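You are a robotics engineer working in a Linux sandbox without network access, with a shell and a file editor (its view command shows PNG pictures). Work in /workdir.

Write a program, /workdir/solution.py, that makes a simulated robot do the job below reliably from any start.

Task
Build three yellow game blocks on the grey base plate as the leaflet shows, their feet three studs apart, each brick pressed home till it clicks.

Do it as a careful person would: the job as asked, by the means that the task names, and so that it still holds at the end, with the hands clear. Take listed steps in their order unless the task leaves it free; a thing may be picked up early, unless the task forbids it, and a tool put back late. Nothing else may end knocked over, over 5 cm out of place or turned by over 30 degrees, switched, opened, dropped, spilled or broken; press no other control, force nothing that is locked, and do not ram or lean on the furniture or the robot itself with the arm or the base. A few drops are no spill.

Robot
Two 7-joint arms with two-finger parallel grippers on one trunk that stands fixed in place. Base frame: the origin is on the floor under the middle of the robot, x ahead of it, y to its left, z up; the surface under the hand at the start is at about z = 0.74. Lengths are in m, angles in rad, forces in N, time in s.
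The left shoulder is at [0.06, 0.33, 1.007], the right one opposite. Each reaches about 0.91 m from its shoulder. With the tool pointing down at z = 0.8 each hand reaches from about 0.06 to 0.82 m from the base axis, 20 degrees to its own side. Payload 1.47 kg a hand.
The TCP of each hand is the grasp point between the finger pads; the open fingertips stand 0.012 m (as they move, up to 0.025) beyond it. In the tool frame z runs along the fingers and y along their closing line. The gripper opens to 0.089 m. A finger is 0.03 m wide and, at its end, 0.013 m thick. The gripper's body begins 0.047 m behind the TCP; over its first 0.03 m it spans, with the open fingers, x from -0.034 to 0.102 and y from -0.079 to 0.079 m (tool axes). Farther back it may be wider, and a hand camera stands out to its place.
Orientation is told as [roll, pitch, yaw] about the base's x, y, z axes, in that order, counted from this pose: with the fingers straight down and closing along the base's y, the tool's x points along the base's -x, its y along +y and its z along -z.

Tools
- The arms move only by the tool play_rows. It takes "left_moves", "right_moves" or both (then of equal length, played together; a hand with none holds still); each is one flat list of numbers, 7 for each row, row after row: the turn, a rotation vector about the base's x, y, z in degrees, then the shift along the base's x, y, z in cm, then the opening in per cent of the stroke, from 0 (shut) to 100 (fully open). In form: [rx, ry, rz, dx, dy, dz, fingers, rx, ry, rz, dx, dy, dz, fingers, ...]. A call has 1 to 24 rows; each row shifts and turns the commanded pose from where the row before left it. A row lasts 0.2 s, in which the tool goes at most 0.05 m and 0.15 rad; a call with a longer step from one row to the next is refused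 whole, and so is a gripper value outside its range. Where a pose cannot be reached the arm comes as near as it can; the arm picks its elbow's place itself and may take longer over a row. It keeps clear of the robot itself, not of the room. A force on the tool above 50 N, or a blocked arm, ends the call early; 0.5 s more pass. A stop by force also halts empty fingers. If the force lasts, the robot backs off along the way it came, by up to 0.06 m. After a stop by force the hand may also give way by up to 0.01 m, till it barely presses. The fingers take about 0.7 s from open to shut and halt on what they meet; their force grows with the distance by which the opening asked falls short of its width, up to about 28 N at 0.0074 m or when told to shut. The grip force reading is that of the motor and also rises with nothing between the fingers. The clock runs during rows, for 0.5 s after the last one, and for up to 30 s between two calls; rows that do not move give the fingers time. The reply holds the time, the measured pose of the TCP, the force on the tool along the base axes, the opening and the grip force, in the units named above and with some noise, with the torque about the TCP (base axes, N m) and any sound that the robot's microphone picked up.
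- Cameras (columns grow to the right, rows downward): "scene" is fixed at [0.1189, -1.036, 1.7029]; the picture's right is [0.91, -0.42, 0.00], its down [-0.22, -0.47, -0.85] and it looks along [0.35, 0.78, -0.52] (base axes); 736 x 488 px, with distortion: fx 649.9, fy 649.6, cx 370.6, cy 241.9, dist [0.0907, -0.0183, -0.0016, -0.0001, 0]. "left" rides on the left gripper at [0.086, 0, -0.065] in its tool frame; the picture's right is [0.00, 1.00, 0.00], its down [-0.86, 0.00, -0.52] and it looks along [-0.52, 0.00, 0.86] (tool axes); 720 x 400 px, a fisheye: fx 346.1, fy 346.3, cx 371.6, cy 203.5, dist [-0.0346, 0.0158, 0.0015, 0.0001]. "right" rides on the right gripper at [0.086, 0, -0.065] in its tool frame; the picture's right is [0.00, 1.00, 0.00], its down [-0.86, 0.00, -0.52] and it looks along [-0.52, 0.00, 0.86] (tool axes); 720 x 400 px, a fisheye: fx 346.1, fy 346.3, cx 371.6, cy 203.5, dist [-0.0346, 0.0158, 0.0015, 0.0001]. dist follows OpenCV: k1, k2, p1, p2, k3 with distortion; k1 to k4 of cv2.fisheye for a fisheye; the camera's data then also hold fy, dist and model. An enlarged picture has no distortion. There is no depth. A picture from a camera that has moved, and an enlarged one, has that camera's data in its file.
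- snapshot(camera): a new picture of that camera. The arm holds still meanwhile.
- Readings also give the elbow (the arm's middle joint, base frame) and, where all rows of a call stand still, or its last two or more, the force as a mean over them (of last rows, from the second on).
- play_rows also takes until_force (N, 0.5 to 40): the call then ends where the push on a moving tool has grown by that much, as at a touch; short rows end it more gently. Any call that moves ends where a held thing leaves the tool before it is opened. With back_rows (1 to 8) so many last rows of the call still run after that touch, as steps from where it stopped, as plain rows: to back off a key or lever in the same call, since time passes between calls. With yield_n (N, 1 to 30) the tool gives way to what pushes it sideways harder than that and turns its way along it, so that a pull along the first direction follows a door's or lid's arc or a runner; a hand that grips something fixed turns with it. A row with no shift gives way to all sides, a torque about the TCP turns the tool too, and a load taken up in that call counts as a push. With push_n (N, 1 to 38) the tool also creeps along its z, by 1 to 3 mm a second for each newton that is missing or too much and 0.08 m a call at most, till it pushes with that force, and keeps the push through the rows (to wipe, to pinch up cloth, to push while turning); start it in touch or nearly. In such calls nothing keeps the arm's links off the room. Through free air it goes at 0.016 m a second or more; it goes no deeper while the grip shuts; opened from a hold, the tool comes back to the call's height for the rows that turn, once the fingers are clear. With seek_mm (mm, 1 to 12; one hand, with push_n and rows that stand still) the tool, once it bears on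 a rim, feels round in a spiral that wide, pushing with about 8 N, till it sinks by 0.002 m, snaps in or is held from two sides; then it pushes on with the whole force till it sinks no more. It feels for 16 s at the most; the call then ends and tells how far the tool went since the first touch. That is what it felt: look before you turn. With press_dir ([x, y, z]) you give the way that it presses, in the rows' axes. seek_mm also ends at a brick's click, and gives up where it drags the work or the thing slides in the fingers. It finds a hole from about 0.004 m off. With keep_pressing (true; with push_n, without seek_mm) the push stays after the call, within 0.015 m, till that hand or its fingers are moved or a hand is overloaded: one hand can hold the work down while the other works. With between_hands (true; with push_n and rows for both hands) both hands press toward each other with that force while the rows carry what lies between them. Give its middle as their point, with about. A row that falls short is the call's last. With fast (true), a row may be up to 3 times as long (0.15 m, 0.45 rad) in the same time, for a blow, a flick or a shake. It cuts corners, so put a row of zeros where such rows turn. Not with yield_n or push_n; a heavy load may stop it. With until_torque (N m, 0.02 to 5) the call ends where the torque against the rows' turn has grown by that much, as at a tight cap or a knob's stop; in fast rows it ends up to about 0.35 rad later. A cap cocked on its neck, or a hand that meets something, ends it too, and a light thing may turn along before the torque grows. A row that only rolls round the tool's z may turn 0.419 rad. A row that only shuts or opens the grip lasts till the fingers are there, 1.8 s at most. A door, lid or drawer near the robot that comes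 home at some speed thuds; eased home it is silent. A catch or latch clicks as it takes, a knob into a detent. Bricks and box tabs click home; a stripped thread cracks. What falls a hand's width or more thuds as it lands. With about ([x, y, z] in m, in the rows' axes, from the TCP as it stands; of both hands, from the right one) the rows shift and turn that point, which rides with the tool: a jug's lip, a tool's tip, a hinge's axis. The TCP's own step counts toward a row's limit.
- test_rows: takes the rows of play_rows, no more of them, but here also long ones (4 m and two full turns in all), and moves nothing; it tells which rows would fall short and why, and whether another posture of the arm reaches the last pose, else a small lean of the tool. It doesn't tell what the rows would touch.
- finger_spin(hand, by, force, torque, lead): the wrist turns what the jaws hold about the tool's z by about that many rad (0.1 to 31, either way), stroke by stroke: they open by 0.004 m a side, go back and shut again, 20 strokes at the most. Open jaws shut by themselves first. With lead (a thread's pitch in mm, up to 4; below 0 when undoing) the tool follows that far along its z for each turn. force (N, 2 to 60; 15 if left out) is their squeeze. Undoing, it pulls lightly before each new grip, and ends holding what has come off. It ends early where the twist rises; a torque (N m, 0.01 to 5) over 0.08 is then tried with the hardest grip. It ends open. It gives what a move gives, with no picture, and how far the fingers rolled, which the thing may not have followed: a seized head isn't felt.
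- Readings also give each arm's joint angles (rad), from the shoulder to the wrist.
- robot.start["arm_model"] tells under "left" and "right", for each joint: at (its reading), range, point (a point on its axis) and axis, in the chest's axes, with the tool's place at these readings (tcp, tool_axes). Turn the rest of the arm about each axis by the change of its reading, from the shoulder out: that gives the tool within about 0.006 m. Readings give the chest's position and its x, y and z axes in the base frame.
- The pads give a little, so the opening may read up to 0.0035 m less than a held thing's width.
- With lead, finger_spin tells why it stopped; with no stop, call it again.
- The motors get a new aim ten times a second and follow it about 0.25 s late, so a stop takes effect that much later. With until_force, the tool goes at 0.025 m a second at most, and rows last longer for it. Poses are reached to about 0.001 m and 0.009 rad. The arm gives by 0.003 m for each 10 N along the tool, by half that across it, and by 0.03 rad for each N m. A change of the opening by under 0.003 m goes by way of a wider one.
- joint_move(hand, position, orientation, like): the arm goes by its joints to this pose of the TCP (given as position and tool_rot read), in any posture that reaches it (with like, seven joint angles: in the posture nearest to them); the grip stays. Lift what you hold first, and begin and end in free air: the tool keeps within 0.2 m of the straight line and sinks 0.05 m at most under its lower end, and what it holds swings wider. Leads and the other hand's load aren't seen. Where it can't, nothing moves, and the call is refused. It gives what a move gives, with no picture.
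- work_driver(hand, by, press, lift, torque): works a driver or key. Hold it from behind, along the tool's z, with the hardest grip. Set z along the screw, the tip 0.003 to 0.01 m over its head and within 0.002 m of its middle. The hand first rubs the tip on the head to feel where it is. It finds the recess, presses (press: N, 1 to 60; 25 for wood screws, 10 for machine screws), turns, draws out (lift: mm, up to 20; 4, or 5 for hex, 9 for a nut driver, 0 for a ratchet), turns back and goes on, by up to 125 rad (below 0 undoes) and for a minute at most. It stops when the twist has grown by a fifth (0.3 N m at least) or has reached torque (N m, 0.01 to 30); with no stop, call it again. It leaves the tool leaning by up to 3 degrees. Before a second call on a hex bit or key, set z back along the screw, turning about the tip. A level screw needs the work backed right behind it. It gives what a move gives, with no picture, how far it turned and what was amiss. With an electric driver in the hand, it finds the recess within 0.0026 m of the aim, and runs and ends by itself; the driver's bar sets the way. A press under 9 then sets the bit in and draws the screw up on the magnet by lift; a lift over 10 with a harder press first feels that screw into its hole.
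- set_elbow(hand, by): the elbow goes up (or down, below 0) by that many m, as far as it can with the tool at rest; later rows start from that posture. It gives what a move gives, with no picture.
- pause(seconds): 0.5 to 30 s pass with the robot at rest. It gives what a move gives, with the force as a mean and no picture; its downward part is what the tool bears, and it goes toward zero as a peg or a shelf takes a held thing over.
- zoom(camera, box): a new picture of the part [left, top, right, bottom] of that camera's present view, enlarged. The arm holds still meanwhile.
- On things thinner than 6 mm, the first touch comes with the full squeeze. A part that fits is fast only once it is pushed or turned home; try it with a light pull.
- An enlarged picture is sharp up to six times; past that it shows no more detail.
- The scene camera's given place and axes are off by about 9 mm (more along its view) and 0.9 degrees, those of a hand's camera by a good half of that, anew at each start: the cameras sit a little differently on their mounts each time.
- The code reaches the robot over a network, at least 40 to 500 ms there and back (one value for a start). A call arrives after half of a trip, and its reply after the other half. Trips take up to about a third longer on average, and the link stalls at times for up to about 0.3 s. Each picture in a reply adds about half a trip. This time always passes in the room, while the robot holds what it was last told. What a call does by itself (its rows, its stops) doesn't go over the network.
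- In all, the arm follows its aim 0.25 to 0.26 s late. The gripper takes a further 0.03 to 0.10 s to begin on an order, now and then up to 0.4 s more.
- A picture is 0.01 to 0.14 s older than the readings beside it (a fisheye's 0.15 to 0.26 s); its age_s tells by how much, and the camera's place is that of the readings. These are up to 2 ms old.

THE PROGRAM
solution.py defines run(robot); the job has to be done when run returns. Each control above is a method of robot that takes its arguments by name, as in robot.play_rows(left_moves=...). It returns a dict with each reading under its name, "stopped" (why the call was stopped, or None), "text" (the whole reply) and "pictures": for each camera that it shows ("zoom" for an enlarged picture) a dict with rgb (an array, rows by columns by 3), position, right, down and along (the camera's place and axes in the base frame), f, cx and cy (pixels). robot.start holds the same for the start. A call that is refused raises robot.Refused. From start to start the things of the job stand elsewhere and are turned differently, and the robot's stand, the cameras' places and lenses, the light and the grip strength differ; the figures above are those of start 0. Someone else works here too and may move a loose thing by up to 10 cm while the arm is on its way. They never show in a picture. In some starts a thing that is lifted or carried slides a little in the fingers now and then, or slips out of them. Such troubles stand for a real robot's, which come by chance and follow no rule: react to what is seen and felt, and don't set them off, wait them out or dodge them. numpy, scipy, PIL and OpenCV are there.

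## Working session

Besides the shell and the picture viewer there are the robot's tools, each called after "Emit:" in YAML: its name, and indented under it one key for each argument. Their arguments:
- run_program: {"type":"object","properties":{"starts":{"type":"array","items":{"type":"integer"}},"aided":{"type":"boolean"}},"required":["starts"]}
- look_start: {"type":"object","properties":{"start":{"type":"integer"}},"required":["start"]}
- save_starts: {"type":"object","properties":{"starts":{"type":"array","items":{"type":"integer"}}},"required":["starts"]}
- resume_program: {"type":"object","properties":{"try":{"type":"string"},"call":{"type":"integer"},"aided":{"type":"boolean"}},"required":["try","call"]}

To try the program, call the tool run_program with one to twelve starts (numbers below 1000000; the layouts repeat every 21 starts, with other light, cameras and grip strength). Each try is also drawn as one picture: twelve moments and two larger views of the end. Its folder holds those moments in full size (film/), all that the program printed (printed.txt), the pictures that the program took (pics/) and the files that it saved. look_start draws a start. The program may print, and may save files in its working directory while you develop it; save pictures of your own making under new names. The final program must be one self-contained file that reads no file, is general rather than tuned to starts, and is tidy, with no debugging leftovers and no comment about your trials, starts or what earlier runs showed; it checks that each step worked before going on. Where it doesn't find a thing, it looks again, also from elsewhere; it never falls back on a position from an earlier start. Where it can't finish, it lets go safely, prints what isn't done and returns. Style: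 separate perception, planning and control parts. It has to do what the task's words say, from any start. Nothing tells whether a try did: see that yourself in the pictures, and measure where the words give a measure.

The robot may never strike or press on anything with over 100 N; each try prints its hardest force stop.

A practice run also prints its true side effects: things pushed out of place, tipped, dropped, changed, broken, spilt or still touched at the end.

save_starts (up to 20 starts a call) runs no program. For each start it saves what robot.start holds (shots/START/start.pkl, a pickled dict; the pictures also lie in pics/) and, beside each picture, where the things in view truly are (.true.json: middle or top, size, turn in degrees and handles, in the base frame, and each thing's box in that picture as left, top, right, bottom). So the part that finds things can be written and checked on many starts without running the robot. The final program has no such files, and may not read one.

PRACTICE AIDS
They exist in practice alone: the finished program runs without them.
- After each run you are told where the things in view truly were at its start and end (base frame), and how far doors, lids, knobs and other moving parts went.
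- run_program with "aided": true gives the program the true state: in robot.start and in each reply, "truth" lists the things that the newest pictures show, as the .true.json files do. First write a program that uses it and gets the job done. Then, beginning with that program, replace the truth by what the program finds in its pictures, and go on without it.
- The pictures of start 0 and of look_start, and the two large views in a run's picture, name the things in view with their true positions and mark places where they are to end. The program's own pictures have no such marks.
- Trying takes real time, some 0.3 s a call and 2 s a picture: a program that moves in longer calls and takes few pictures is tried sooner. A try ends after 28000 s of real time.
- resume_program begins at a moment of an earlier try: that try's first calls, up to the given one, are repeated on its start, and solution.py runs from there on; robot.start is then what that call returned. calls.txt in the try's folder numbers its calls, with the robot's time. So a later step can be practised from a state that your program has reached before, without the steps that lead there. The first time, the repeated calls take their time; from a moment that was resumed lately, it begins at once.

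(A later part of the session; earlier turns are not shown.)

```bash
cd /workdir && cat dev/f3a_room.py dev/f3d_scene.py dev/f4a_kin.py
```

```text
# ============================================================================================
# Perception: the work area, the plate and the bricks
# ============================================================================================

@dataclass
class Border:
    """A straight border of the work area; inward is its unit normal in the table's plane."""
    point: np.ndarray
    inward: np.ndarray

    def depth(self, points):
        return (np.asarray(points)[..., :2] - self.point) @ self.inward


@dataclass
class Room:
    """The work area lies between the wall, the table's front edge, the leaflet and a parts board."""
    wall: Border
    front: Border
    leaflet: Border
    board: Border

    def depth(self, points):
        return np.min([b.depth(points) for b in (self.wall, self.front, self.leaflet, self.board)], axis=0)

    def raster(self, step, rim=0.0):
        low = (self.front.point[0] - rim, self.board.point[1] - rim)
        return Raster(low, (self.leaflet.point[0] + 0.03 + rim, self.wall.point[1] + rim), step)


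class BorderFinder:
    """Finds the straight lines at which the blue table top ends."""

    def __init__(self, views, table_z):
        self.raster = Raster((0.15, -0.3), (1.15, 0.85), 0.002)
        self.tops = []
        for view in views:
            blueness = view.log[..., 2] - view.log[..., 0] - 0.3 * view.log[..., 1]
            values, seen = view.unroll(blueness, self.raster.at(table_z), view.hidden(slack=0.005))
            self.tops.append(np.where(seen, values, np.nan).astype(np.float32))

    def border(self, inward, across, along, askew):
        """The line across which the blueness rises inward over most of the stretch along, or None."""
        inward = np.array(inward, float)
        sideways, middle = np.abs(inward[::-1]), np.mean(along)
        offsets = np.arange(*across, 0.002)[:, None, None] * np.abs(inward) + middle * sideways
        stretch = np.arange(along[0] - middle, along[1] - middle, 0.005)[None, :, None]
        best, best_rise = None, 0.08
        for angle in np.linspace(-askew, askew, 21):
            R = turn(UP * angle)[:2, :2]
            line, normal = offsets + stretch * (R @ sideways), R @ inward
            rises = np.concatenate([sum(np.sign(d) * sample(top, self.raster.pixels(line + d * normal)) / 2
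                                        for d in (-0.006, -0.002, 0.002, 0.006)) for top in self.tops], axis=1)
            count = np.isfinite(rises).sum(axis=1)
            rise = np.sort(rises, axis=1)[np.arange(len(rises)), count // 4]
            rise = np.where(count > stretch.size // 4, rise, 0)
            if rise.max() > best_rise:
                best, best_rise = Border(offsets[rise.argmax(), 0], normal), rise.max()
        return best

    def corner(self):
        """The wall's side of the table and its front edge, or None."""
        wall = self.border((0, -1), (0.35, 0.8), (0.48, 0.82), 0.06)
        front = wall and self.border((1, 0), (0.2, 0.6), wall.point[1] - np.array([0.45, 0.02]), 0.06)
        return front and (wall, front)

    def room(self):
        corner = self.corner()
        if corner is None:
            return None
        left, near = corner[0].point[1], corner[1].point[0]
        leaflet = self.border((-1, 0), (near + 0.25, near + 0.6), (left - 0.38, left - 0.06), 0.2)
        board = self.border((0, 1), (left - 0.58, left - 0.3), (near + 0.09, near + 0.35), 0.06)
        return leaflet and board and Room(*corner, leaflet, board)


class Scene:
    """What is known of the table: the room, the plate, the bricks built on it and the loose ones."""

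    def __init__(self):
        self.table_z = NOMINAL_TABLE_Z
        self.room = None
        self.plate = None
        self.built = []
        self.loose = []

    def parts(self):
        return [(PLATE_SHAPE, np.eye(4)), *((BRICK_SHAPE, slot) for slot in self.built)]

    def built_boxes(self, grow=0.0):
        return [BRICK_SHAPE.box(self.plate @ slot, grow, studs=True) for slot in self.built]

    def loose_boxes(self, grow=0.0, but=None):
        return [BRICK_SHAPE.box(brick, grow, studs=True) for brick in self.loose if brick is not but]

    def is_upright(self, brick):
        """Whether a brick stands on the table with its studs up."""
        return brick[2, 2] > 0.998 and abs(brick[2, 3] - self.table_z) < 0.001


# ============================================================================================
# Planning
# ============================================================================================

class Kinematics:
    """The left arm's chain of joints."""

    JOINT_STIFFNESS = np.array([1300, 1300, 870, 870, 870, 700, 700.0])         # N m / rad
    TOOL_GIVE = np.array([0.00015, 0.00015, 0.0003])                            # m / N
    LIMIT_MARGINS = np.array([0.2, 0.2, 0.2, 0.45, 0.3, 0.2, 0.45])

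    def __init__(self, start):
        model = start["arm_model"]["left"]
        chest = pose(start["chest position"], np.array(start["chest axes"]).T)
        self.rest, self.limits = np.array(model["at"]), np.array(model["range"])
        self.points = apply(chest, model["point"])
        self.axes = np.array(model["axis"]) @ chest[:3, :3].T
        self.axes /= np.linalg.norm(self.axes, axis=1, keepdims=True)
        self.tool = chest @ pose(model["tcp"], np.array(model["tool_axes"]).T)

    def chain(self, joints):
        """The tool's pose, and a point on each joint's axis and that axis."""
        T, points, axes = np.eye(4), [], []
        for point, axis, angle in zip(self.points, self.axes, joints - self.rest):
            points.append(T[:3, :3] @ point + T[:3, 3])
            axes.append(T[:3, :3] @ axis)
            R = turn(axis * angle)
            T = T @ pose(point - R @ point, R)
        return T @ self.tool, np.array(points), np.array(axes)

    @staticmethod
    def jacobian(points, axes, at):
        return np.vstack([np.cross(axes, at - points).T, axes.T])

    def solve(self, goal, seed):
        """Joint angles near seed that reach goal well within their limits, or None."""
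        joints = np.array(seed, float)
        joints[6] += wrap(yaw_of(goal) - yaw_of(self.chain(joints)[0]))
        for _ in range(25):
            tool, points, axes = self.chain(joints)
            error = np.concatenate([goal[:3, 3] - tool[:3, 3], rotvec_of(goal[:3, :3] @ tool[:3, :3].T)])
            if np.abs(error).max() < 0.0005:
                joints[6] = wrap(joints[6])
                room = np.minimum(joints - self.limits[:, 0], self.limits[:, 1] - joints)
                return joints if (room > self.LIMIT_MARGINS).all() else None
            J = self.jacobian(points, axes, tool[:3, 3])
            step = J.T @ np.linalg.solve(J @ J.T + 0.0004 * np.eye(6), error)
            joints += step * min(1, 0.5 / np.abs(step).max())
        return None

    def give(self, joints, contact):
        """How far the tool is shifted and turned (six values) by each newton that pushes up at contact."""
        tool, points, axes = self.chain(joints)
        torques = self.jacobian(points, axes, contact)[2]
        give = self.jacobian(points, axes, tool[:3, 3]) @ (torques / self.JOINT_STIFFNESS)
        give[:3] += tool[:3, :3] @ (self.TOOL_GIVE * tool[2, :3])
        return give
```

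```bash
cd /workdir && cat dev/f4b_plan.py dev/f5_ctl.py
```

```text
@dataclass
class Grasp:
    """A way to take a brick: the tool's pose, the opening on the way down, and the width gripped."""
    brick: np.ndarray
    tool: np.ndarray
    opening: float
    span: float
    cost: float

    @property
    def held(self):
        return inverse(self.tool) @ self.brick


class Planner:
    """Chooses tool poses and routes that keep the hand off the room and the things on the table."""

    WALL_MARGIN = 0.002
    LEAFLET_MARGIN = 0.012
    LEAFLET_SLOPE = 0.25
    BOARD_HEIGHT = 0.045
    TIP_HEIGHT = 0.0025         # of the fingertips over the underside of the brick that they hold
    SIDE_OFFSET = 0.0105        # of a brick from the middle of the pads, to set it beside another
    LOOK_HEIGHT = 0.045
    RELEASE_OPENING = 0.040

    def __init__(self, kinematics, scene):
        self.kinematics = kinematics
        self.scene = scene
        self._skins = {}

    # ---- clearances

    def skin(self, width):
        """Points on the surface of the hand, in the tool frame."""
        key = round(width, 3)
        if key not in self._skins:
            fingers = finger_boxes(key)
            self._skins[key] = np.concatenate([*(box.skin(0.0035) for box in fingers[:2]),
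                                               *(box.skin(0.006) for box in fingers[2:4]),
                                               *(box.skin(0.012) for box in (*fingers[4:], *BODY_BOXES))])
        return self._skins[key]

    def room_gaps(self, points):
        """How far the points stay from the wall and from the leaflet, less the margins."""
        room, height = self.scene.room, points[:, 2] - self.scene.table_z
        return (room.wall.depth(points).min() - self.WALL_MARGIN,
                (room.leaflet.depth(points) + self.LEAFLET_SLOPE * height).min() - self.LEAFLET_MARGIN)

    def obstacles(self, but=None, loose=True):
        scene = self.scene
        boxes = scene.loose_boxes(0.0025, but) if loose else []
        if scene.plate is not None:
            boxes += [PLATE_SHAPE.box(scene.plate, 0.001, studs=True), *scene.built_boxes(0.0008)]
        return boxes

    def is_clear(self, tool, width, obstacles):
        points = apply(tool, self.skin(width))
        height = points[:, 2] - self.scene.table_z
        if height.min() < 0.001 or min(self.room_gaps(points)) < 0:
            return False
        if self.scene.room.board.depth(points[height < self.BOARD_HEIGHT]).min(initial=1) < 0.003:
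            return False
        low = points[height < 0.05]
        if len(low) == 0:
            return True
        first, last = low.min(axis=0), low.max(axis=0)
        for box in obstacles:
            reach = np.abs(box.frame[:3, :3]) @ box.half
            if (box.centre + reach > first).all() and (box.centre - reach < last).all():
                if box.distance(low).min() < 0:
                    return False
        return True

    def reaches(self, tool, joints):
        """Whether the arm reaches the pose with its wrist and elbow away from the wall."""
        solution = self.kinematics.solve(tool, joints)
        if solution is None:
            return False
        return self.scene.room.wall.depth(self.kinematics.chain(solution)[1][[3, 5]]).min() > 0.07

    def travel_level(self):
        """The height that the hand and its load keep above on their way."""
        tops = [box.corners()[:, 2].max() for box in self.obstacles()]
        return max([self.scene.table_z + 0.018, *tops]) + 0.012

    def raised(self, tool, width, least=0.0):
        """The pose straight above tool from which the hand can travel."""
        lowest = apply(tool, self.skin(width))[:, 2].min() - self.TIP_HEIGHT
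        return lifted(tool, max(least, self.travel_level() - lowest))

    def pushed_clear(self, tool, width, slack=0.0):
        """The pose moved as little as needed to clear the wall and the leaflet, and to travel."""
        room, tool = self.scene.room, self.raised(tool, width)
        for border, gap in zip((room.wall, room.leaflet), self.room_gaps(apply(tool, self.skin(width)))):
            tool[:2, 3] += border.inward * max(0, slack - gap)
        return tool

    # ---- routes

    def route(self, start, joints, goal, width):
        """Tool poses from start up to the travel level and across to goal, or None."""
        solution = self.kinematics.solve(goal, joints)
        if solution is None:
            return None
        swing = wrap(yaw_of(goal) - yaw_of(start))
        swing += 2 * np.pi * np.round((solution[6] - joints[6] - swing) / (2 * np.pi))
        top = self.raised(start, width)
        first, last = (turn(-UP * yaw_of(T)) @ T[:3, :3] for T in (start, goal))
        tilt = rotvec_of(last @ first.T)
        length = apart(top, goal) + 0.1 * (abs(swing) + np.linalg.norm(tilt))
        poses = [start, top]
        for s in np.linspace(0, 1, 2 + int(length / 0.02))[1:-1]:
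            T = pose((1 - s) * top[:3, 3] + s * goal[:3, 3],
                     turn(UP * (yaw_of(start) + s * swing)) @ turn(s * tilt) @ first)
            poses.append(self.pushed_clear(T, width, min(0.02, 0.25 * length * min(s, 1 - s))))
        return [*poses, goal]

    def survey_poses(self, wall, front, shift=0.0):
        """Poses from which the camera looks down on the near, middle and far part of the work area."""
        return [tool_pose((front.point[0] + ahead, wall.point[1] - 0.23 + shift, self.scene.table_z + 0.19),
                          -np.pi, np.radians(20)) for ahead in (0.0, 0.14, 0.28)]

    def viewpoint(self, point, yaw, lean, joints, distance=0.16):
        """A pose near the given turn and lean from which the camera sees point, or None."""
        spot = NOMINAL_MOUNT[:3, 3] + distance * np.array([-0.5, 0, 0.866])
        for swing, more in sorted(itertools.product(np.arange(-1.5, 1.6, 0.5), (0, 0.25, -0.25, 0.5)),
                                  key=lambda c: abs(c[0]) + 1.5 * abs(c[1])):
            R = tool_pose((0, 0, 0), yaw + swing, lean + more)[:3, :3]
            wanted = pose(point - R @ spot, R)
            tool = self.pushed_clear(wanted, STROKE, 0.01)
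            if np.hypot(*(tool - wanted)[:2, 3]) < 0.3 * distance and self.reaches(tool, joints):
                return tool
        return None


# ============================================================================================
# Control
# ============================================================================================

class Setback(Exception):
    """A step did not work out; the job looks again and carries on."""


class Arm:
    """The left arm, its gripper and its camera."""

    ROW_SHIFT, ROW_TURN, ROWS_PER_CALL = 0.045, 0.14, 24
    STILL = np.zeros(6)

    def __init__(self, robot):
        self.robot = robot
        self.mount = NOMINAL_MOUNT
        self.lens = Lens(robot.start["pictures"]["left"])
        self.opening = STROKE
        self.bias = np.zeros(3)
        self._read(robot.start)

    def _read(self, reply):
        rotation = Rotation.from_euler("xyz", reply["left_tool_rot"]).as_matrix() @ TOOL_DOWN
        self.reading = pose(reply["left_position"], rotation)
        self.joints = np.array(reply["left_joint angles"])
        self.width = reply["left_width"]
        self.grip_force = reply["left_gripper_force"]
        self.force = np.array(reply.get("left_mean force", reply["left_contact_force"]))
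        self.stopped = reply["stopped"]
        self.clicked = any(line.startswith("heard") and "click" in line for line in reply["text"].split("\n"))

    @property
    def tool(self):
        """The tool's pose as the camera's data would give it; the readings are a little off that."""
        return pose(self.bias) @ self.reading

    # ---- pictures

    def look(self):
        """A picture with the camera's whole field."""
        return self._view(self.robot.snapshot(camera="left")["pictures"]["left"])

    def zoom(self, points, least=0.3):
        """An enlarged picture that holds the points; least is its smallest half angle."""
        uv = self.lens.project(apply(inverse(self.tool @ self.mount), points))
        focal, centre, size = self.lens.focal[0], self.lens.centre, self.lens.size
        half = np.clip(np.ptp(uv, axis=0).max() / 2, least * focal, size[1] / 2 - 1)
        middle = np.clip((uv.min(axis=0) + uv.max(axis=0)) / 2,
                         (centre[0] - 0.8 * focal + half, half), (centre[0] + 0.8 * focal - half, size[1] - half))
        box = [int(v) for v in (*(middle - half), *(middle + half))]
        return self._view(self.robot.zoom(camera="left", box=box)["pictures"]["zoom"])

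    def _view(self, picture):
        view = View(picture, self.mount, self.width)
        self.bias = view.tool[:3, 3] - self.reading[:3, 3]
        return view

    # ---- moves

    def play(self, steps, openings=None, **options):
        """Play steps (shift and rotation vector); openings may give each its own opening."""
        openings = [self.opening] * len(steps) if openings is None else openings
        rows = [[*np.degrees(step[3:]), *(100 * step[:3]), min(100, 100 * opening / STROKE)]
                for step, opening in zip(steps, openings)]
        self.opening = openings[-1]
        for first in range(0, len(rows), self.ROWS_PER_CALL):
            moves = [float(v) for row in rows[first:first + self.ROWS_PER_CALL] for v in row]
            self._read(self.robot.play_rows(left_moves=moves, **options))
            if self.stopped:
                break

    @staticmethod
    def step_between(A, B):
        return np.concatenate([B[:3, 3] - A[:3, 3], rotvec_of(B[:3, :3] @ A[:3, :3].T)])

    def follow(self, poses, opening=None):
        """Go through the poses at speed, easing in and out; the opening changes once under way."""
        steps = np.array([self.step_between(A, B) for A, B in zip(poses, poses[1:])])
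        effort = np.maximum(np.linalg.norm(steps[:, :3], axis=1) / self.ROW_SHIFT,
                            np.linalg.norm(steps[:, 3:], axis=1) / self.ROW_TURN) + 1e-9
        passed = np.concatenate([[0], np.cumsum(effort)])
        count = int(np.ceil(passed[-1]))
        marks = np.array([0, *(np.arange(count) + 0.5) / count, 1]) * passed[-1]
        stops = []
        for mark in marks:
            k = min(np.searchsorted(passed, mark, side="right") - 1, len(steps) - 1)
            part = steps[k] * (mark - passed[k]) / effort[k]
            stops.append(pose(poses[k][:3, 3] + part[:3], turn(part[3:]) @ poses[k][:3, :3]))
        rows = [*(self.step_between(A, B) for A, B in zip(stops, stops[1:])), self.STILL]
        openings = [self.opening if opening is None or k < 3 else opening for k in range(len(rows) + 1)]
        self.play([*rows, self.STILL], openings)
        if self.stopped:
            raise Setback(self.stopped)

    def feel_to(self, goal, force):
        """Go slowly to goal; True if a touch of that force ended the move."""
        step = self.step_between(self.tool, goal)
        count = 1 + int(max(np.linalg.norm(step[:3]) / self.ROW_SHIFT, np.linalg.norm(step[3:]) / self.ROW_TURN))
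        self.play([step / count] * count, until_force=force)
        return bool(self.stopped)

    def rise(self, height, still=0):
        count = 1 + int(abs(height) / 0.02)
        self.play([np.array([0, 0, height / count, 0, 0, 0])] * count + [self.STILL] * still)

    def settle_at(self, goal):
        """Go the last millimetres to goal by the joints, which is the arm's finest way."""
        angles = Rotation.from_matrix(goal[:3, :3] @ TOOL_DOWN.T).as_euler("xyz")
        self._read(self.robot.joint_move(hand="left", position=[float(v) for v in goal[:3, 3] - self.bias],
                                         orientation=[float(v) for v in angles],
                                         like=[float(v) for v in self.joints]))

    def set_opening(self, opening):
        self.play([self.STILL], [opening])

    def wait(self):
        self._read(self.robot.pause(seconds=0.5))


def park_right_arm(robot):
    """Take the right hand out of the left one's way."""
    shift = np.array([0.40, -0.33, 1.05]) - robot.start["right_position"]
    count = 1 + int(np.linalg.norm(shift) / 0.04)
    robot.play_rows(right_moves=[0, 0, 0, *(float(v) for v in 100 * shift / count), 100] * count)
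```

```bash
cd /workdir && cat dev/x_survey.py dev/harness.py dev/lib.py dev/util.py dev/buildx.sh 2>/dev/null
```

```text
def run(robot):
    robot=_Rec(robot)
    try:
        arm=Arm(robot); scene=Scene(); kin=Kinematics(robot.start); plan=Planner(kin,scene)
        v=View(robot.start['pictures']['left'],NOMINAL_MOUNT,STROKE)
        wall,front=BorderFinder([v],0.74).corner()
        park_right_arm(robot)
        scene.room=Room(wall,front,Border(front.point+(0.38,0),np.array([-1.,0])),Border(wall.point-(0,0.44),np.array([0,1.])))
        def go(T,opening=None):
            arm.follow(plan.route(arm.tool,arm.joints,T,STROKE),opening); print(robot.t,np.round(arm.joints,2),np.round(kin.solve(T,arm.joints),2),np.round(arm.step_between(arm.tool,T)*1000,1))
        views=[]
        for T in plan.survey_poses(wall,front):
            go(T); views.append(arm.look())
        scene.room=BorderFinder(views,0.74).room(); print(scene.room)
        P=[t for t in robot.start['truth']+robot.truth if t['name']=='grey base plate'][-1]; c=np.array(P['centre'])
        for yaw,lean in ((-100,-15),(-140,20),(-180,-15),(-220,25),(-260,-15),(-280,15)):
            T=plan.viewpoint(c,np.radians(yaw),np.radians(lean),arm.joints,0.19); go(T)
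            arm.zoom(c+np.array([[-.07,-.07,0],[.07,.07,0],[-.07,.07,0],[.07,-.07,0]]))
        B=[t for t in robot.start['truth'] if 'brick' in t['name']]
        for t in B[:4]:
            c=np.array(t['centre']); T=plan.viewpoint(c,yaw_of(arm.tool),0,arm.joints)
            if T is None: print('none',c); continue
            go(T,0.042); arm.zoom(c+np.array([[-.05,-.05,0],[.05,.05,0],[-.05,.05,0],[.05,-.05,0]]))
    finally: robot.dump()


# ---------------- dev harness
import pickle as _pk, time as _time
class _Rec:
    def __init__(s, robot):
        s._r = robot; s.start = robot.start; s.Refused = robot.Refused; s.log = [('start', {}, robot.start)]; s.truth = robot.start.get('truth'); s.t = robot.start.get('t', 0)
    def __getattr__(s, name):
        f = getattr(s._r, name)
        def g(**k):
            r = f(**k)
            if r.get('truth') is not None and r.get('pictures'): s.truth = r['truth']
            s.t = r.get('t', s.t)
            c = dict(r); c['pictures'] = {n: {**p, 'rgb': cv2.imencode('.png', p['rgb'], [cv2.IMWRITE_PNG_COMPRESSION, 1])[1].tobytes() if s.keep else None} for n, p in (r.get('pictures') or {}).items()}
            s.log.append((name, k, c)); return r
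        return g
    keep = False
    def dump(s): _pk.dump(s.log, open('log.pkl', 'wb'))
import os,sys,pickle,json,time
sys.path.insert(0,'/workdir/dev')
import util
_src=''.join(open('/workdir/dev/'+f).read() for f in sorted(os.listdir('/workdir/dev')) if f[0]=='f' and f[1].isdigit() and f.endswith('.py'))
open('/tmp/_all.py','w').write(_src)
exec(compile(_src,'/tmp/_all.py','exec'))
np.set_printoptions(precision=3,suppress=True,linewidth=160)
def start(s): return pickle.load(open(f'/workdir/shots/{s}/start.pkl','rb'))
def truth(s):
    out={}
    for c in ('left','right','scene'):
        for t in json.load(open(f'/workdir/shots/{s}/pics/000_{c}.true.json'))['things']: out[tuple(t['centre'])]=t
    return list(out.values())
import numpy as np, cv2, json, pickle
def project(pic, P):
    P=np.asarray(P,float); R=np.array([pic['right'],pic['down'],pic['along']]); q=(P-np.array(pic['position']))@R.T
    x=q[...,0]/q[...,2]; y=q[...,1]/q[...,2]
    m=pic.get('model'); fy=pic.get('fy',pic['f'])
    if m=='fisheye':
        r=np.hypot(q[...,0],q[...,1])+1e-12; th=np.arctan2(r,q[...,2]); k=pic['dist']; t2=th*th
        d=th*(1+k[0]*t2+k[1]*t2**2+k[2]*t2**3+k[3]*t2**4); x=q[...,0]/r*d; y=q[...,1]/r*d
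    elif m=='radial':
        k1,k2,p1,p2,k3=pic['dist']; r2=x*x+y*y; s=1+k1*r2+k2*r2*r2+k3*r2**3
        x,y=x*s+2*p1*x*y+p2*(r2+2*x*x), y*s+p1*(r2+2*y*y)+2*p2*x*y
        x=np.where((q[...,2]>0)&(r2<1.2),x,1e3)
    return np.stack([pic['f']*x+pic['cx'],fy*y+pic['cy']],-1)
def top(pic,z,x0,x1,y0,y1,res):
    X,Y=np.meshgrid(np.arange(x1,x0,-res),np.arange(y1,y0,-res),indexing='ij')
    uv=project(pic,np.stack([X,Y,np.full_like(X,z)],-1)).astype(np.float32)
    return cv2.remap(pic['rgb'],uv[...,0],uv[...,1],cv2.INTER_LINEAR)
def loadpic(path):
    d=json.load(open(path.replace('.png','.json'))); d['rgb']=cv2.imread(path)[...,::-1].copy(); return d
def save(name,rgb): cv2.imwrite(name,np.ascontiguousarray(rgb[...,::-1]))
def montage(ims,cols):
    h=max(i.shape[0] for i in ims); w=max(i.shape[1] for i in ims); rows=(len(ims)+cols-1)//cols
    M=np.zeros((rows*h,cols*w,3),np.uint8)
    for k,i in enumerate(ims): M[(k//cols)*h:(k//cols)*h+i.shape[0],(k%cols)*w:(k%cols)*w+i.shape[1]]=i
    return M
#!/bin/bash
cd /workdir; cat dev/f[0-9]*.py dev/harness.py "$@" > solution.py
```

Emit:
run_program:
  starts: [4,5,6,11,12,14,16,17,2,9,15,18]
  aided: true

```text
start 4: the program crashed; ended at 3 s after 1 calls; force stops 0; side effects: none; picture: runs/018_start4/film.png
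truly, at the start (base frame, m): grey base plate middle [0.407, 0.287, 0.742], turned 76.0 degrees; yellow two-by-four brick middle [0.677, 0.194, 0.746], turned -87.0 degrees; yellow two-by-four brick middle [0.596, 0.286, 0.746], turned 150.0 degrees; yellow two-by-four brick middle [0.577, 0.206, 0.746], turned 43.0 degrees; yellow two-by-four brick middle [0.495, 0.165, 0.746], turned -58.0 degrees; yellow two-by-four brick middle [0.481, 0.447, 0.746], turned 53.0 degrees; yellow two-by-four brick middle [0.617, 0.148, 0.746], turned 90.0 degrees; yellow two-by-four brick middle [0.416, 0.122, 0.746], turned 123.0 degrees; yellow two-by-four brick middle [0.688, 0.359, 0.746], turned 150.0 degrees; yellow two-by-four brick middle [0.555, 0.437, 0.746], turned 136.0 degrees; yellow two-by-four brick middle [0.391, 0.481, 0.746], turned -7.0 degrees; yellow two-by-four brick middle [0.489, 0.222, 0.746], turned -50.0 degrees; yellow two-by-four brick middle [0.541, 0.299, 0.746], turned 46.0 degrees; yellow two-by-four brick middle [0.675, 0.291, 0.746], turned 175.0 degrees; yellow two-by-four brick middle [0.498, 0.394, 0.746], turned -97.0 degrees; yellow two-by-four brick middle [0.501, 0.111, 0.746], turned 63.0 degrees
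truly, at the end (base frame, m): grey base plate middle [0.407, 0.287, 0.742], turned 76.0 degrees; yellow two-by-four brick middle [0.677, 0.194, 0.746], turned -87.0 degrees; yellow two-by-four brick middle [0.596, 0.286, 0.746], turned 150.0 degrees; yellow two-by-four brick middle [0.577, 0.206, 0.746], turned 43.0 degrees; yellow two-by-four brick middle [0.495, 0.165, 0.746], turned -58.0 degrees; yellow two-by-four brick middle [0.481, 0.447, 0.746], turned 53.0 degrees; yellow two-by-four brick middle [0.617, 0.148, 0.746], turned 90.0 degrees; yellow two-by-four brick middle [0.416, 0.122, 0.746], turned 123.0 degrees; yellow two-by-four brick middle [0.688, 0.359, 0.746], turned 150.0 degrees; yellow two-by-four brick middle [0.555, 0.437, 0.746], turned 136.0 degrees; yellow two-by-four brick middle [0.391, 0.481, 0.746], turned -7.0 degrees; yellow two-by-four brick middle [0.489, 0.222, 0.746], turned -50.0 degrees; yellow two-by-four brick middle [0.541, 0.299, 0.746], turned 46.0 degrees; yellow two-by-four brick middle [0.675, 0.291, 0.746], turned 175.0 degrees; yellow two-by-four brick middle [0.498, 0.394, 0.746], turned -97.0 degrees; yellow two-by-four brick middle [0.501, 0.111, 0.746], turned 63.0 degrees
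Traceback (most recent call last):
  File "solution.py", line 907, in run
    go(T); views.append(arm.look())
    ~~^^^
  File "solution.py", line 904, in go
    arm.follow(plan.route(arm.tool,arm.joints,T,STROKE),opening); print(robot.t,np.round(arm.joints,2),np.round(kin.solve(T,arm.joints),2),np.round(arm.step_between(arm.tool,T)*1000,1))
    ~~~~~~~~~~^^^^^^^^^^^^^^^^^^^^^^^^^^^^^^^^^^^^^^^^^^^^^^^^^^
  File "solution.py", line 830, in follow
    steps = np.array([self.step_between(A, B) for A, B in zip(poses, poses[1:])])
                                                                     ~~~~~^^^^
TypeError: 'NoneType' object is not subscriptable

start 5: the program crashed; ended at 3 s after 1 calls; force stops 0; side effects: none; picture: runs/018_start5/film.png
truly, at the start (base frame, m): grey base plate middle [0.52, 0.243, 0.742], turned -165.0 degrees; yellow two-by-four brick middle [0.533, 0.085, 0.746], turned 13.0 degrees; yellow two-by-four brick middle [0.479, 0.432, 0.746], turned 133.0 degrees; yellow two-by-four brick middle [0.663, 0.208, 0.746], turned -7.0 degrees; yellow two-by-four brick middle [0.43, 0.328, 0.746], turned -44.0 degrees; yellow two-by-four brick middle [0.751, 0.217, 0.746], turned 65.0 degrees; yellow two-by-four brick middle [0.708, 0.153, 0.746], turned 32.0 degrees; yellow two-by-four brick middle [0.655, 0.139, 0.746], turned -31.0 degrees; yellow two-by-four brick middle [0.525, 0.4, 0.746], turned 70.0 degrees; yellow two-by-four brick middle [0.707, 0.394, 0.746], turned 148.0 degrees; yellow two-by-four brick middle [0.433, 0.458, 0.746], turned -100.0 degrees; yellow two-by-four brick middle [0.547, 0.129, 0.746], turned 37.0 degrees; yellow two-by-four brick middle [0.629, 0.405, 0.746], turned 141.0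 degrees; yellow two-by-four brick middle [0.596, 0.473, 0.746], turned 156.0 degrees; yellow two-by-four brick middle [0.7, 0.265, 0.746], turned 93.0 degrees; yellow two-by-four brick middle [0.582, 0.358, 0.746], turned -111.0 degrees
truly, at the end (base frame, m): grey base plate middle [0.52, 0.243, 0.742], turned -165.0 degrees; yellow two-by-four brick middle [0.533, 0.085, 0.746], turned 13.0 degrees; yellow two-by-four brick middle [0.479, 0.432, 0.746], turned 133.0 degrees; yellow two-by-four brick middle [0.663, 0.208, 0.746], turned -7.0 degrees; yellow two-by-four brick middle [0.43, 0.328, 0.746], turned -44.0 degrees; yellow two-by-four brick middle [0.751, 0.217, 0.746], turned 65.0 degrees; yellow two-by-four brick middle [0.708, 0.153, 0.746], turned 32.0 degrees; yellow two-by-four brick middle [0.655, 0.139, 0.746], turned -31.0 degrees; yellow two-by-four brick middle [0.525, 0.4, 0.746], turned 70.0 degrees; yellow two-by-four brick middle [0.707, 0.394, 0.746], turned 148.0 degrees; yellow two-by-four brick middle [0.433, 0.458, 0.746], turned -100.0 degrees; yellow two-by-four brick middle [0.547, 0.129, 0.746], turned 37.0 degrees; yellow two-by-four brick middle [0.629, 0.405, 0.746], turned 141.0 degrees; yellow two-by-four brick middle [0.596, 0.473, 0.746], turned 156.0 degrees; yellow two-by-four brick middle [0.7, 0.265, 0.746], turned 93.0 degrees; yellow two-by-four brick middle [0.582, 0.358, 0.746], turned -111.0 degrees
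Traceback (most recent call last):
  File "solution.py", line 907, in run
    go(T); views.append(arm.look())
    ~~^^^
  File "solution.py", line 904, in go
    arm.follow(plan.route(arm.tool,arm.joints,T,STROKE),opening); print(robot.t,np.round(arm.joints,2),np.round(kin.solve(T,arm.joints),2),np.round(arm.step_between(arm.tool,T)*1000,1))
    ~~~~~~~~~~^^^^^^^^^^^^^^^^^^^^^^^^^^^^^^^^^^^^^^^^^^^^^^^^^^
  File "solution.py", line 830, in follow
    steps = np.array([self.step_between(A, B) for A, B in zip(poses, poses[1:])])
                                                                     ~~~~~^^^^
TypeError: 'NoneType' object is not subscriptable

start 6: the program crashed; ended at 4 s after 1 calls; force stops 0; side effects: none; picture: runs/018_start6/film.png
truly, at the start (base frame, m): grey base plate middle [0.474, 0.332, 0.742], turned -36.0 degrees; yellow two-by-four brick middle [0.66, 0.215, 0.746], turned 137.0 degrees; yellow two-by-four brick middle [0.641, 0.165, 0.746], turned 12.0 degrees; yellow two-by-four brick middle [0.713, 0.285, 0.746], turned 165.0 degrees; yellow two-by-four brick middle [0.636, 0.492, 0.746], turned 91.0 degrees; yellow two-by-four brick middle [0.586, 0.334, 0.746], turned 139.0 degrees; yellow two-by-four brick middle [0.431, 0.485, 0.746], turned 98.0 degrees; yellow two-by-four brick middle [0.527, 0.55, 0.746], turned 169.0 degrees; yellow two-by-four brick middle [0.644, 0.334, 0.746], turned 78.0 degrees; yellow two-by-four brick middle [0.7, 0.468, 0.746], turned -33.0 degrees; yellow two-by-four brick middle [0.522, 0.142, 0.746], turned -56.0 degrees; yellow two-by-four brick middle [0.501, 0.187, 0.746], turned -179.0 degrees; yellow two-by-four brick middle [0.719, 0.154, 0.746], turned -140.0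 degrees; yellow two-by-four brick middle [0.445, 0.438, 0.746], turned -28.0 degrees; yellow two-by-four brick middle [0.477, 0.231, 0.746], turned 15.0 degrees; yellow two-by-four brick middle [0.624, 0.389, 0.746], turned -43.0 degrees
truly, at the end (base frame, m): grey base plate middle [0.474, 0.332, 0.742], turned -36.0 degrees; yellow two-by-four brick middle [0.66, 0.215, 0.746], turned 137.0 degrees; yellow two-by-four brick middle [0.641, 0.165, 0.746], turned 12.0 degrees; yellow two-by-four brick middle [0.713, 0.285, 0.746], turned 165.0 degrees; yellow two-by-four brick middle [0.636, 0.492, 0.746], turned 91.0 degrees; yellow two-by-four brick middle [0.586, 0.334, 0.746], turned 139.0 degrees; yellow two-by-four brick middle [0.431, 0.485, 0.746], turned 98.0 degrees; yellow two-by-four brick middle [0.527, 0.55, 0.746], turned 169.0 degrees; yellow two-by-four brick middle [0.644, 0.334, 0.746], turned 78.0 degrees; yellow two-by-four brick middle [0.7, 0.468, 0.746], turned -33.0 degrees; yellow two-by-four brick middle [0.522, 0.142, 0.746], turned -56.0 degrees; yellow two-by-four brick middle [0.501, 0.187, 0.746], turned -179.0 degrees; yellow two-by-four brick middle [0.719, 0.154, 0.746], turned -140.0 degrees; yellow two-by-four brick middle [0.445, 0.438, 0.746], turned -28.0 degrees; yellow two-by-four brick middle [0.477, 0.231, 0.746], turned 15.0 degrees; yellow two-by-four brick middle [0.624, 0.389, 0.746], turned -43.0 degrees
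Traceback (most recent call last):
  File "solution.py", line 907, in run
    go(T); views.append(arm.look())
    ~~^^^
  File "solution.py", line 904, in go
    arm.follow(plan.route(arm.tool,arm.joints,T,STROKE),opening); print(robot.t,np.round(arm.joints,2),np.round(kin.solve(T,arm.joints),2),np.round(arm.step_between(arm.tool,T)*1000,1))
    ~~~~~~~~~~^^^^^^^^^^^^^^^^^^^^^^^^^^^^^^^^^^^^^^^^^^^^^^^^^^
  File "solution.py", line 830, in follow
    steps = np.array([self.step_between(A, B) for A, B in zip(poses, poses[1:])])
                                                                     ~~~~~^^^^
TypeError: 'NoneType' object is not subscriptable

start 11: the program crashed; ended at 3 s after 1 calls; force stops 0; side effects: none; picture: runs/018_start11/film.png
truly, at the start (base frame, m): grey base plate middle [0.499, 0.375, 0.742], turned -84.0 degrees; yellow two-by-four brick middle [0.68, 0.222, 0.746], turned -131.0 degrees; yellow two-by-four brick middle [0.674, 0.415, 0.746], turned -147.0 degrees; yellow two-by-four brick middle [0.488, 0.225, 0.746], turned 56.0 degrees; yellow two-by-four brick middle [0.655, 0.469, 0.746], turned 45.0 degrees; yellow two-by-four brick middle [0.599, 0.241, 0.746], turned 35.0 degrees; yellow two-by-four brick middle [0.725, 0.418, 0.746], turned 116.0 degrees; yellow two-by-four brick middle [0.752, 0.337, 0.746], turned 47.0 degrees; yellow two-by-four brick middle [0.657, 0.267, 0.746], turned 16.0 degrees; yellow two-by-four brick middle [0.783, 0.42, 0.746], turned 113.0 degrees; yellow two-by-four brick middle [0.536, 0.168, 0.746], turned 136.0 degrees; yellow two-by-four brick middle [0.809, 0.251, 0.746], turned -154.0 degrees; yellow two-by-four brick middle [0.663, 0.17, 0.746], turned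 -33.0 degrees; yellow two-by-four brick middle [0.599, 0.425, 0.746], turned -147.0 degrees; yellow two-by-four brick middle [0.648, 0.529, 0.746], turned -16.0 degrees; yellow two-by-four brick middle [0.685, 0.338, 0.746], turned 86.0 degrees
truly, at the end (base frame, m): grey base plate middle [0.499, 0.375, 0.742], turned -84.0 degrees; yellow two-by-four brick middle [0.68, 0.222, 0.746], turned -131.0 degrees; yellow two-by-four brick middle [0.674, 0.415, 0.746], turned -147.0 degrees; yellow two-by-four brick middle [0.488, 0.225, 0.746], turned 56.0 degrees; yellow two-by-four brick middle [0.655, 0.469, 0.746], turned 45.0 degrees; yellow two-by-four brick middle [0.599, 0.241, 0.746], turned 35.0 degrees; yellow two-by-four brick middle [0.725, 0.418, 0.746], turned 116.0 degrees; yellow two-by-four brick middle [0.752, 0.337, 0.746], turned 47.0 degrees; yellow two-by-four brick middle [0.657, 0.267, 0.746], turned 16.0 degrees; yellow two-by-four brick middle [0.783, 0.42, 0.746], turned 113.0 degrees; yellow two-by-four brick middle [0.536, 0.168, 0.746], turned 136.0 degrees; yellow two-by-four brick middle [0.809, 0.251, 0.746], turned -154.0 degrees; yellow two-by-four brick middle [0.663, 0.17, 0.746], turned -33.0 degrees; yellow two-by-four brick middle [0.599, 0.425, 0.746], turned -147.0 degrees; yellow two-by-four brick middle [0.648, 0.529, 0.746], turned -16.0 degrees; yellow two-by-four brick middle [0.685, 0.338, 0.746], turned 86.0 degrees
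Traceback (most recent call last):
  File "solution.py", line 907, in run
    go(T); views.append(arm.look())
    ~~^^^
  File "solution.py", line 904, in go
    arm.follow(plan.route(arm.tool,arm.joints,T,STROKE),opening); print(robot.t,np.round(arm.joints,2),np.round(kin.solve(T,arm.joints),2),np.round(arm.step_between(arm.tool,T)*1000,1))
    ~~~~~~~~~~^^^^^^^^^^^^^^^^^^^^^^^^^^^^^^^^^^^^^^^^^^^^^^^^^^
  File "solution.py", line 830, in follow
    steps = np.array([self.step_between(A, B) for A, B in zip(poses, poses[1:])])
                                                                     ~~~~~^^^^
TypeError: 'NoneType' object is not subscriptable

start 12: the program crashed; ended at 9 s after 3 calls; force stops 0; side effects: none; picture: runs/018_start12/film.png
truly, at the start (base frame, m): grey base plate middle [0.587, 0.267, 0.742], turned 87.0 degrees; yellow two-by-four brick middle [0.702, 0.205, 0.746], turned 101.0 degrees; yellow two-by-four brick middle [0.629, 0.404, 0.746], turned 123.0 degrees; yellow two-by-four brick middle [0.503, 0.392, 0.746], turned -91.0 degrees; yellow two-by-four brick middle [0.513, 0.288, 0.746], turned 66.0 degrees; yellow two-by-four brick middle [0.622, 0.099, 0.746], turned -124.0 degrees; yellow two-by-four brick middle [0.727, 0.395, 0.746], turned 160.0 degrees; yellow two-by-four brick middle [0.714, 0.337, 0.746], turned -12.0 degrees; yellow two-by-four brick middle [0.722, 0.46, 0.746], turned -21.0 degrees; yellow two-by-four brick middle [0.699, 0.098, 0.746], turned -109.0 degrees; yellow two-by-four brick middle [0.654, 0.296, 0.746], turned 37.0 degrees; yellow two-by-four brick middle [0.559, 0.092, 0.746], turned 95.0 degrees; yellow two-by-four brick middle [0.556, 0.44, 0.746], turned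 -149.0 degrees; yellow two-by-four brick middle [0.671, 0.502, 0.746], turned -177.0 degrees; yellow two-by-four brick middle [0.77, 0.274, 0.746], turned -36.0 degrees; yellow two-by-four brick middle [0.656, 0.344, 0.746], turned -159.0 degrees
truly, at the end (base frame, m): grey base plate middle [0.587, 0.267, 0.742], turned 87.0 degrees; yellow two-by-four brick middle [0.702, 0.205, 0.746], turned 101.0 degrees; yellow two-by-four brick middle [0.629, 0.404, 0.746], turned 123.0 degrees; yellow two-by-four brick middle [0.503, 0.392, 0.746], turned -91.0 degrees; yellow two-by-four brick middle [0.513, 0.288, 0.746], turned 66.0 degrees; yellow two-by-four brick middle [0.622, 0.099, 0.746], turned -124.0 degrees; yellow two-by-four brick middle [0.727, 0.395, 0.746], turned 160.0 degrees; yellow two-by-four brick middle [0.714, 0.337, 0.746], turned -12.0 degrees; yellow two-by-four brick middle [0.722, 0.46, 0.746], turned -21.0 degrees; yellow two-by-four brick middle [0.699, 0.098, 0.746], turned -109.0 degrees; yellow two-by-four brick middle [0.654, 0.296, 0.746], turned 37.0 degrees; yellow two-by-four brick middle [0.559, 0.092, 0.746], turned 95.0 degrees; yellow two-by-four brick middle [0.556, 0.44, 0.746], turned -149.0 degrees; yellow two-by-four brick middle [0.671, 0.502, 0.746], turned -177.0 degrees; yellow two-by-four brick middle [0.77, 0.274, 0.746], turned -36.0 degrees; yellow two-by-four brick middle [0.656, 0.344, 0.746], turned -159.0 degrees
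Traceback (most recent call last):
  File "solution.py", line 907, in run
    go(T); views.append(arm.look())
    ~~^^^
  File "solution.py", line 904, in go
    arm.follow(plan.route(arm.tool,arm.joints,T,STROKE),opening); print(robot.t,np.round(arm.joints,2),np.round(kin.solve(T,arm.joints),2),np.round(arm.step_between(arm.tool,T)*1000,1))
                                                                                                       ~~~~~~~~^^^^^^^^^^^^^^^^^^^^^^^^^^^
TypeError: unsupported operand type(s) for *: 'NoneType' and 'float'

start 14: the program crashed; ended at 3 s after 1 calls; force stops 0; side effects: none; picture: runs/018_start14/film.png
truly, at the start (base frame, m): grey base plate middle [0.484, 0.207, 0.742], turned -86.0 degrees; yellow two-by-four brick middle [0.693, 0.178, 0.746], turned 105.0 degrees; yellow two-by-four brick middle [0.628, 0.14, 0.746], turned -34.0 degrees; yellow two-by-four brick middle [0.519, 0.352, 0.746], turned 180.0 degrees; yellow two-by-four brick middle [0.609, 0.262, 0.746], turned -106.0 degrees; yellow two-by-four brick middle [0.731, 0.273, 0.746], turned 28.0 degrees; yellow two-by-four brick middle [0.432, 0.016, 0.746], turned -10.0 degrees; yellow two-by-four brick middle [0.494, 0.05, 0.746], turned 37.0 degrees; yellow two-by-four brick middle [0.759, 0.317, 0.746], turned 14.0 degrees; yellow two-by-four brick middle [0.735, 0.079, 0.746], turned -69.0 degrees; yellow two-by-four brick middle [0.45, 0.376, 0.746], turned -80.0 degrees; yellow two-by-four brick middle [0.554, 0.174, 0.746], turned 137.0 degrees; yellow two-by-four brick middle [0.68, 0.286, 0.746], turned -18.0 degrees; yellow two-by-four brick middle [0.705, 0.344, 0.746], turned 104.0 degrees; yellow two-by-four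 brick middle [0.429, 0.159, 0.746], turned -91.0 degrees; yellow two-by-four brick middle [0.414, 0.2, 0.746], turned -180.0 degrees
truly, at the end (base frame, m): grey base plate middle [0.484, 0.207, 0.742], turned -86.0 degrees; yellow two-by-four brick middle [0.693, 0.178, 0.746], turned 105.0 degrees; yellow two-by-four brick middle [0.628, 0.14, 0.746], turned -34.0 degrees; yellow two-by-four brick middle [0.519, 0.352, 0.746], turned 180.0 degrees; yellow two-by-four brick middle [0.609, 0.262, 0.746], turned -106.0 degrees; yellow two-by-four brick middle [0.731, 0.273, 0.746], turned 28.0 degrees; yellow two-by-four brick middle [0.432, 0.016, 0.746], turned -10.0 degrees; yellow two-by-four brick middle [0.494, 0.05, 0.746], turned 37.0 degrees; yellow two-by-four brick middle [0.759, 0.317, 0.746], turned 14.0 degrees; yellow two-by-four brick middle [0.735, 0.079, 0.746], turned -69.0 degrees; yellow two-by-four brick middle [0.45, 0.376, 0.746], turned -80.0 degrees; yellow two-by-four brick middle [0.554, 0.174, 0.746], turned 137.0 degrees; yellow two-by-four brick middle [0.68, 0.286, 0.746], turned -18.0 degrees; yellow two-by-four brick middle [0.705, 0.344, 0.746], turned 104.0 degrees; yellow two-by-four brick middle [0.429, 0.159, 0.746], turned -91.0 degrees; yellow two-by-four brick middle [0.414, 0.2, 0.746], turned -180.0 degrees
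Traceback (most recent call last):
  File "solution.py", line 907, in run
    go(T); views.append(arm.look())
    ~~^^^
  File "solution.py", line 904, in go
    arm.follow(plan.route(arm.tool,arm.joints,T,STROKE),opening); print(robot.t,np.round(arm.joints,2),np.round(kin.solve(T,arm.joints),2),np.round(arm.step_between(arm.tool,T)*1000,1))
    ~~~~~~~~~~^^^^^^^^^^^^^^^^^^^^^^^^^^^^^^^^^^^^^^^^^^^^^^^^^^
  File "solution.py", line 830, in follow
    steps = np.array([self.step_between(A, B) for A, B in zip(poses, poses[1:])])
                                                                     ~~~~~^^^^
TypeError: 'NoneType' object is not subscriptable

start 16: the program crashed; ended at 11 s after 3 calls; force stops 0; side effects: none; picture: runs/018_start16/film.png
truly, at the start (base frame, m): grey base plate middle [0.589, 0.272, 0.742], turned 90.0 degrees; yellow two-by-four brick middle [0.713, 0.149, 0.746], turned -75.0 degrees; yellow two-by-four brick middle [0.665, 0.363, 0.746], turned -9.0 degrees; yellow two-by-four brick middle [0.593, 0.4, 0.746], turned 116.0 degrees; yellow two-by-four brick middle [0.495, 0.183, 0.746], turned -34.0 degrees; yellow two-by-four brick middle [0.688, 0.296, 0.746], turned -29.0 degrees; yellow two-by-four brick middle [0.708, 0.227, 0.746], turned 139.0 degrees; yellow two-by-four brick middle [0.585, 0.156, 0.746], turned 17.0 degrees; yellow two-by-four brick middle [0.785, 0.133, 0.746], turned -140.0 degrees; yellow two-by-four brick middle [0.617, 0.451, 0.746], turned 60.0 degrees; yellow two-by-four brick middle [0.687, 0.425, 0.746], turned -12.0 degrees; yellow two-by-four brick middle [0.787, 0.418, 0.746], turned -80.0 degrees; yellow two-by-four brick middle [0.521, 0.452, 0.746], turned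 -26.0 degrees; yellow two-by-four brick middle [0.52, 0.254, 0.746], turned -152.0 degrees; yellow two-by-four brick middle [0.538, 0.394, 0.746], turned -105.0 degrees; yellow two-by-four brick middle [0.481, 0.334, 0.746], turned -34.0 degrees
truly, at the end (base frame, m): grey base plate middle [0.589, 0.272, 0.742], turned 90.0 degrees; yellow two-by-four brick middle [0.713, 0.149, 0.746], turned -75.0 degrees; yellow two-by-four brick middle [0.665, 0.363, 0.746], turned -9.0 degrees; yellow two-by-four brick middle [0.593, 0.4, 0.746], turned 116.0 degrees; yellow two-by-four brick middle [0.495, 0.183, 0.746], turned -34.0 degrees; yellow two-by-four brick middle [0.688, 0.296, 0.746], turned -29.0 degrees; yellow two-by-four brick middle [0.708, 0.227, 0.746], turned 139.0 degrees; yellow two-by-four brick middle [0.585, 0.156, 0.746], turned 17.0 degrees; yellow two-by-four brick middle [0.785, 0.133, 0.746], turned -140.0 degrees; yellow two-by-four brick middle [0.617, 0.451, 0.746], turned 60.0 degrees; yellow two-by-four brick middle [0.687, 0.425, 0.746], turned -12.0 degrees; yellow two-by-four brick middle [0.787, 0.418, 0.746], turned -80.0 degrees; yellow two-by-four brick middle [0.521, 0.452, 0.746], turned -26.0 degrees; yellow two-by-four brick middle [0.52, 0.254, 0.746], turned -152.0 degrees; yellow two-by-four brick middle [0.538, 0.394, 0.746], turned -105.0 degrees; yellow two-by-four brick middle [0.481, 0.334, 0.746], turned -34.0 degrees
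Traceback (most recent call last):
  File "solution.py", line 907, in run
    go(T); views.append(arm.look())
    ~~^^^
  File "solution.py", line 904, in go
    arm.follow(plan.route(arm.tool,arm.joints,T,STROKE),opening); print(robot.t,np.round(arm.joints,2),np.round(kin.solve(T,arm.joints),2),np.round(arm.step_between(arm.tool,T)*1000,1))
                                                                                                       ~~~~~~~~^^^^^^^^^^^^^^^^^^^^^^^^^^^
TypeError: unsupported operand type(s) for *: 'NoneType' and 'float'

start 17: the program crashed; ended at 22 s after 9 calls; force stops 0; side effects: none; picture: runs/018_start17/film.png
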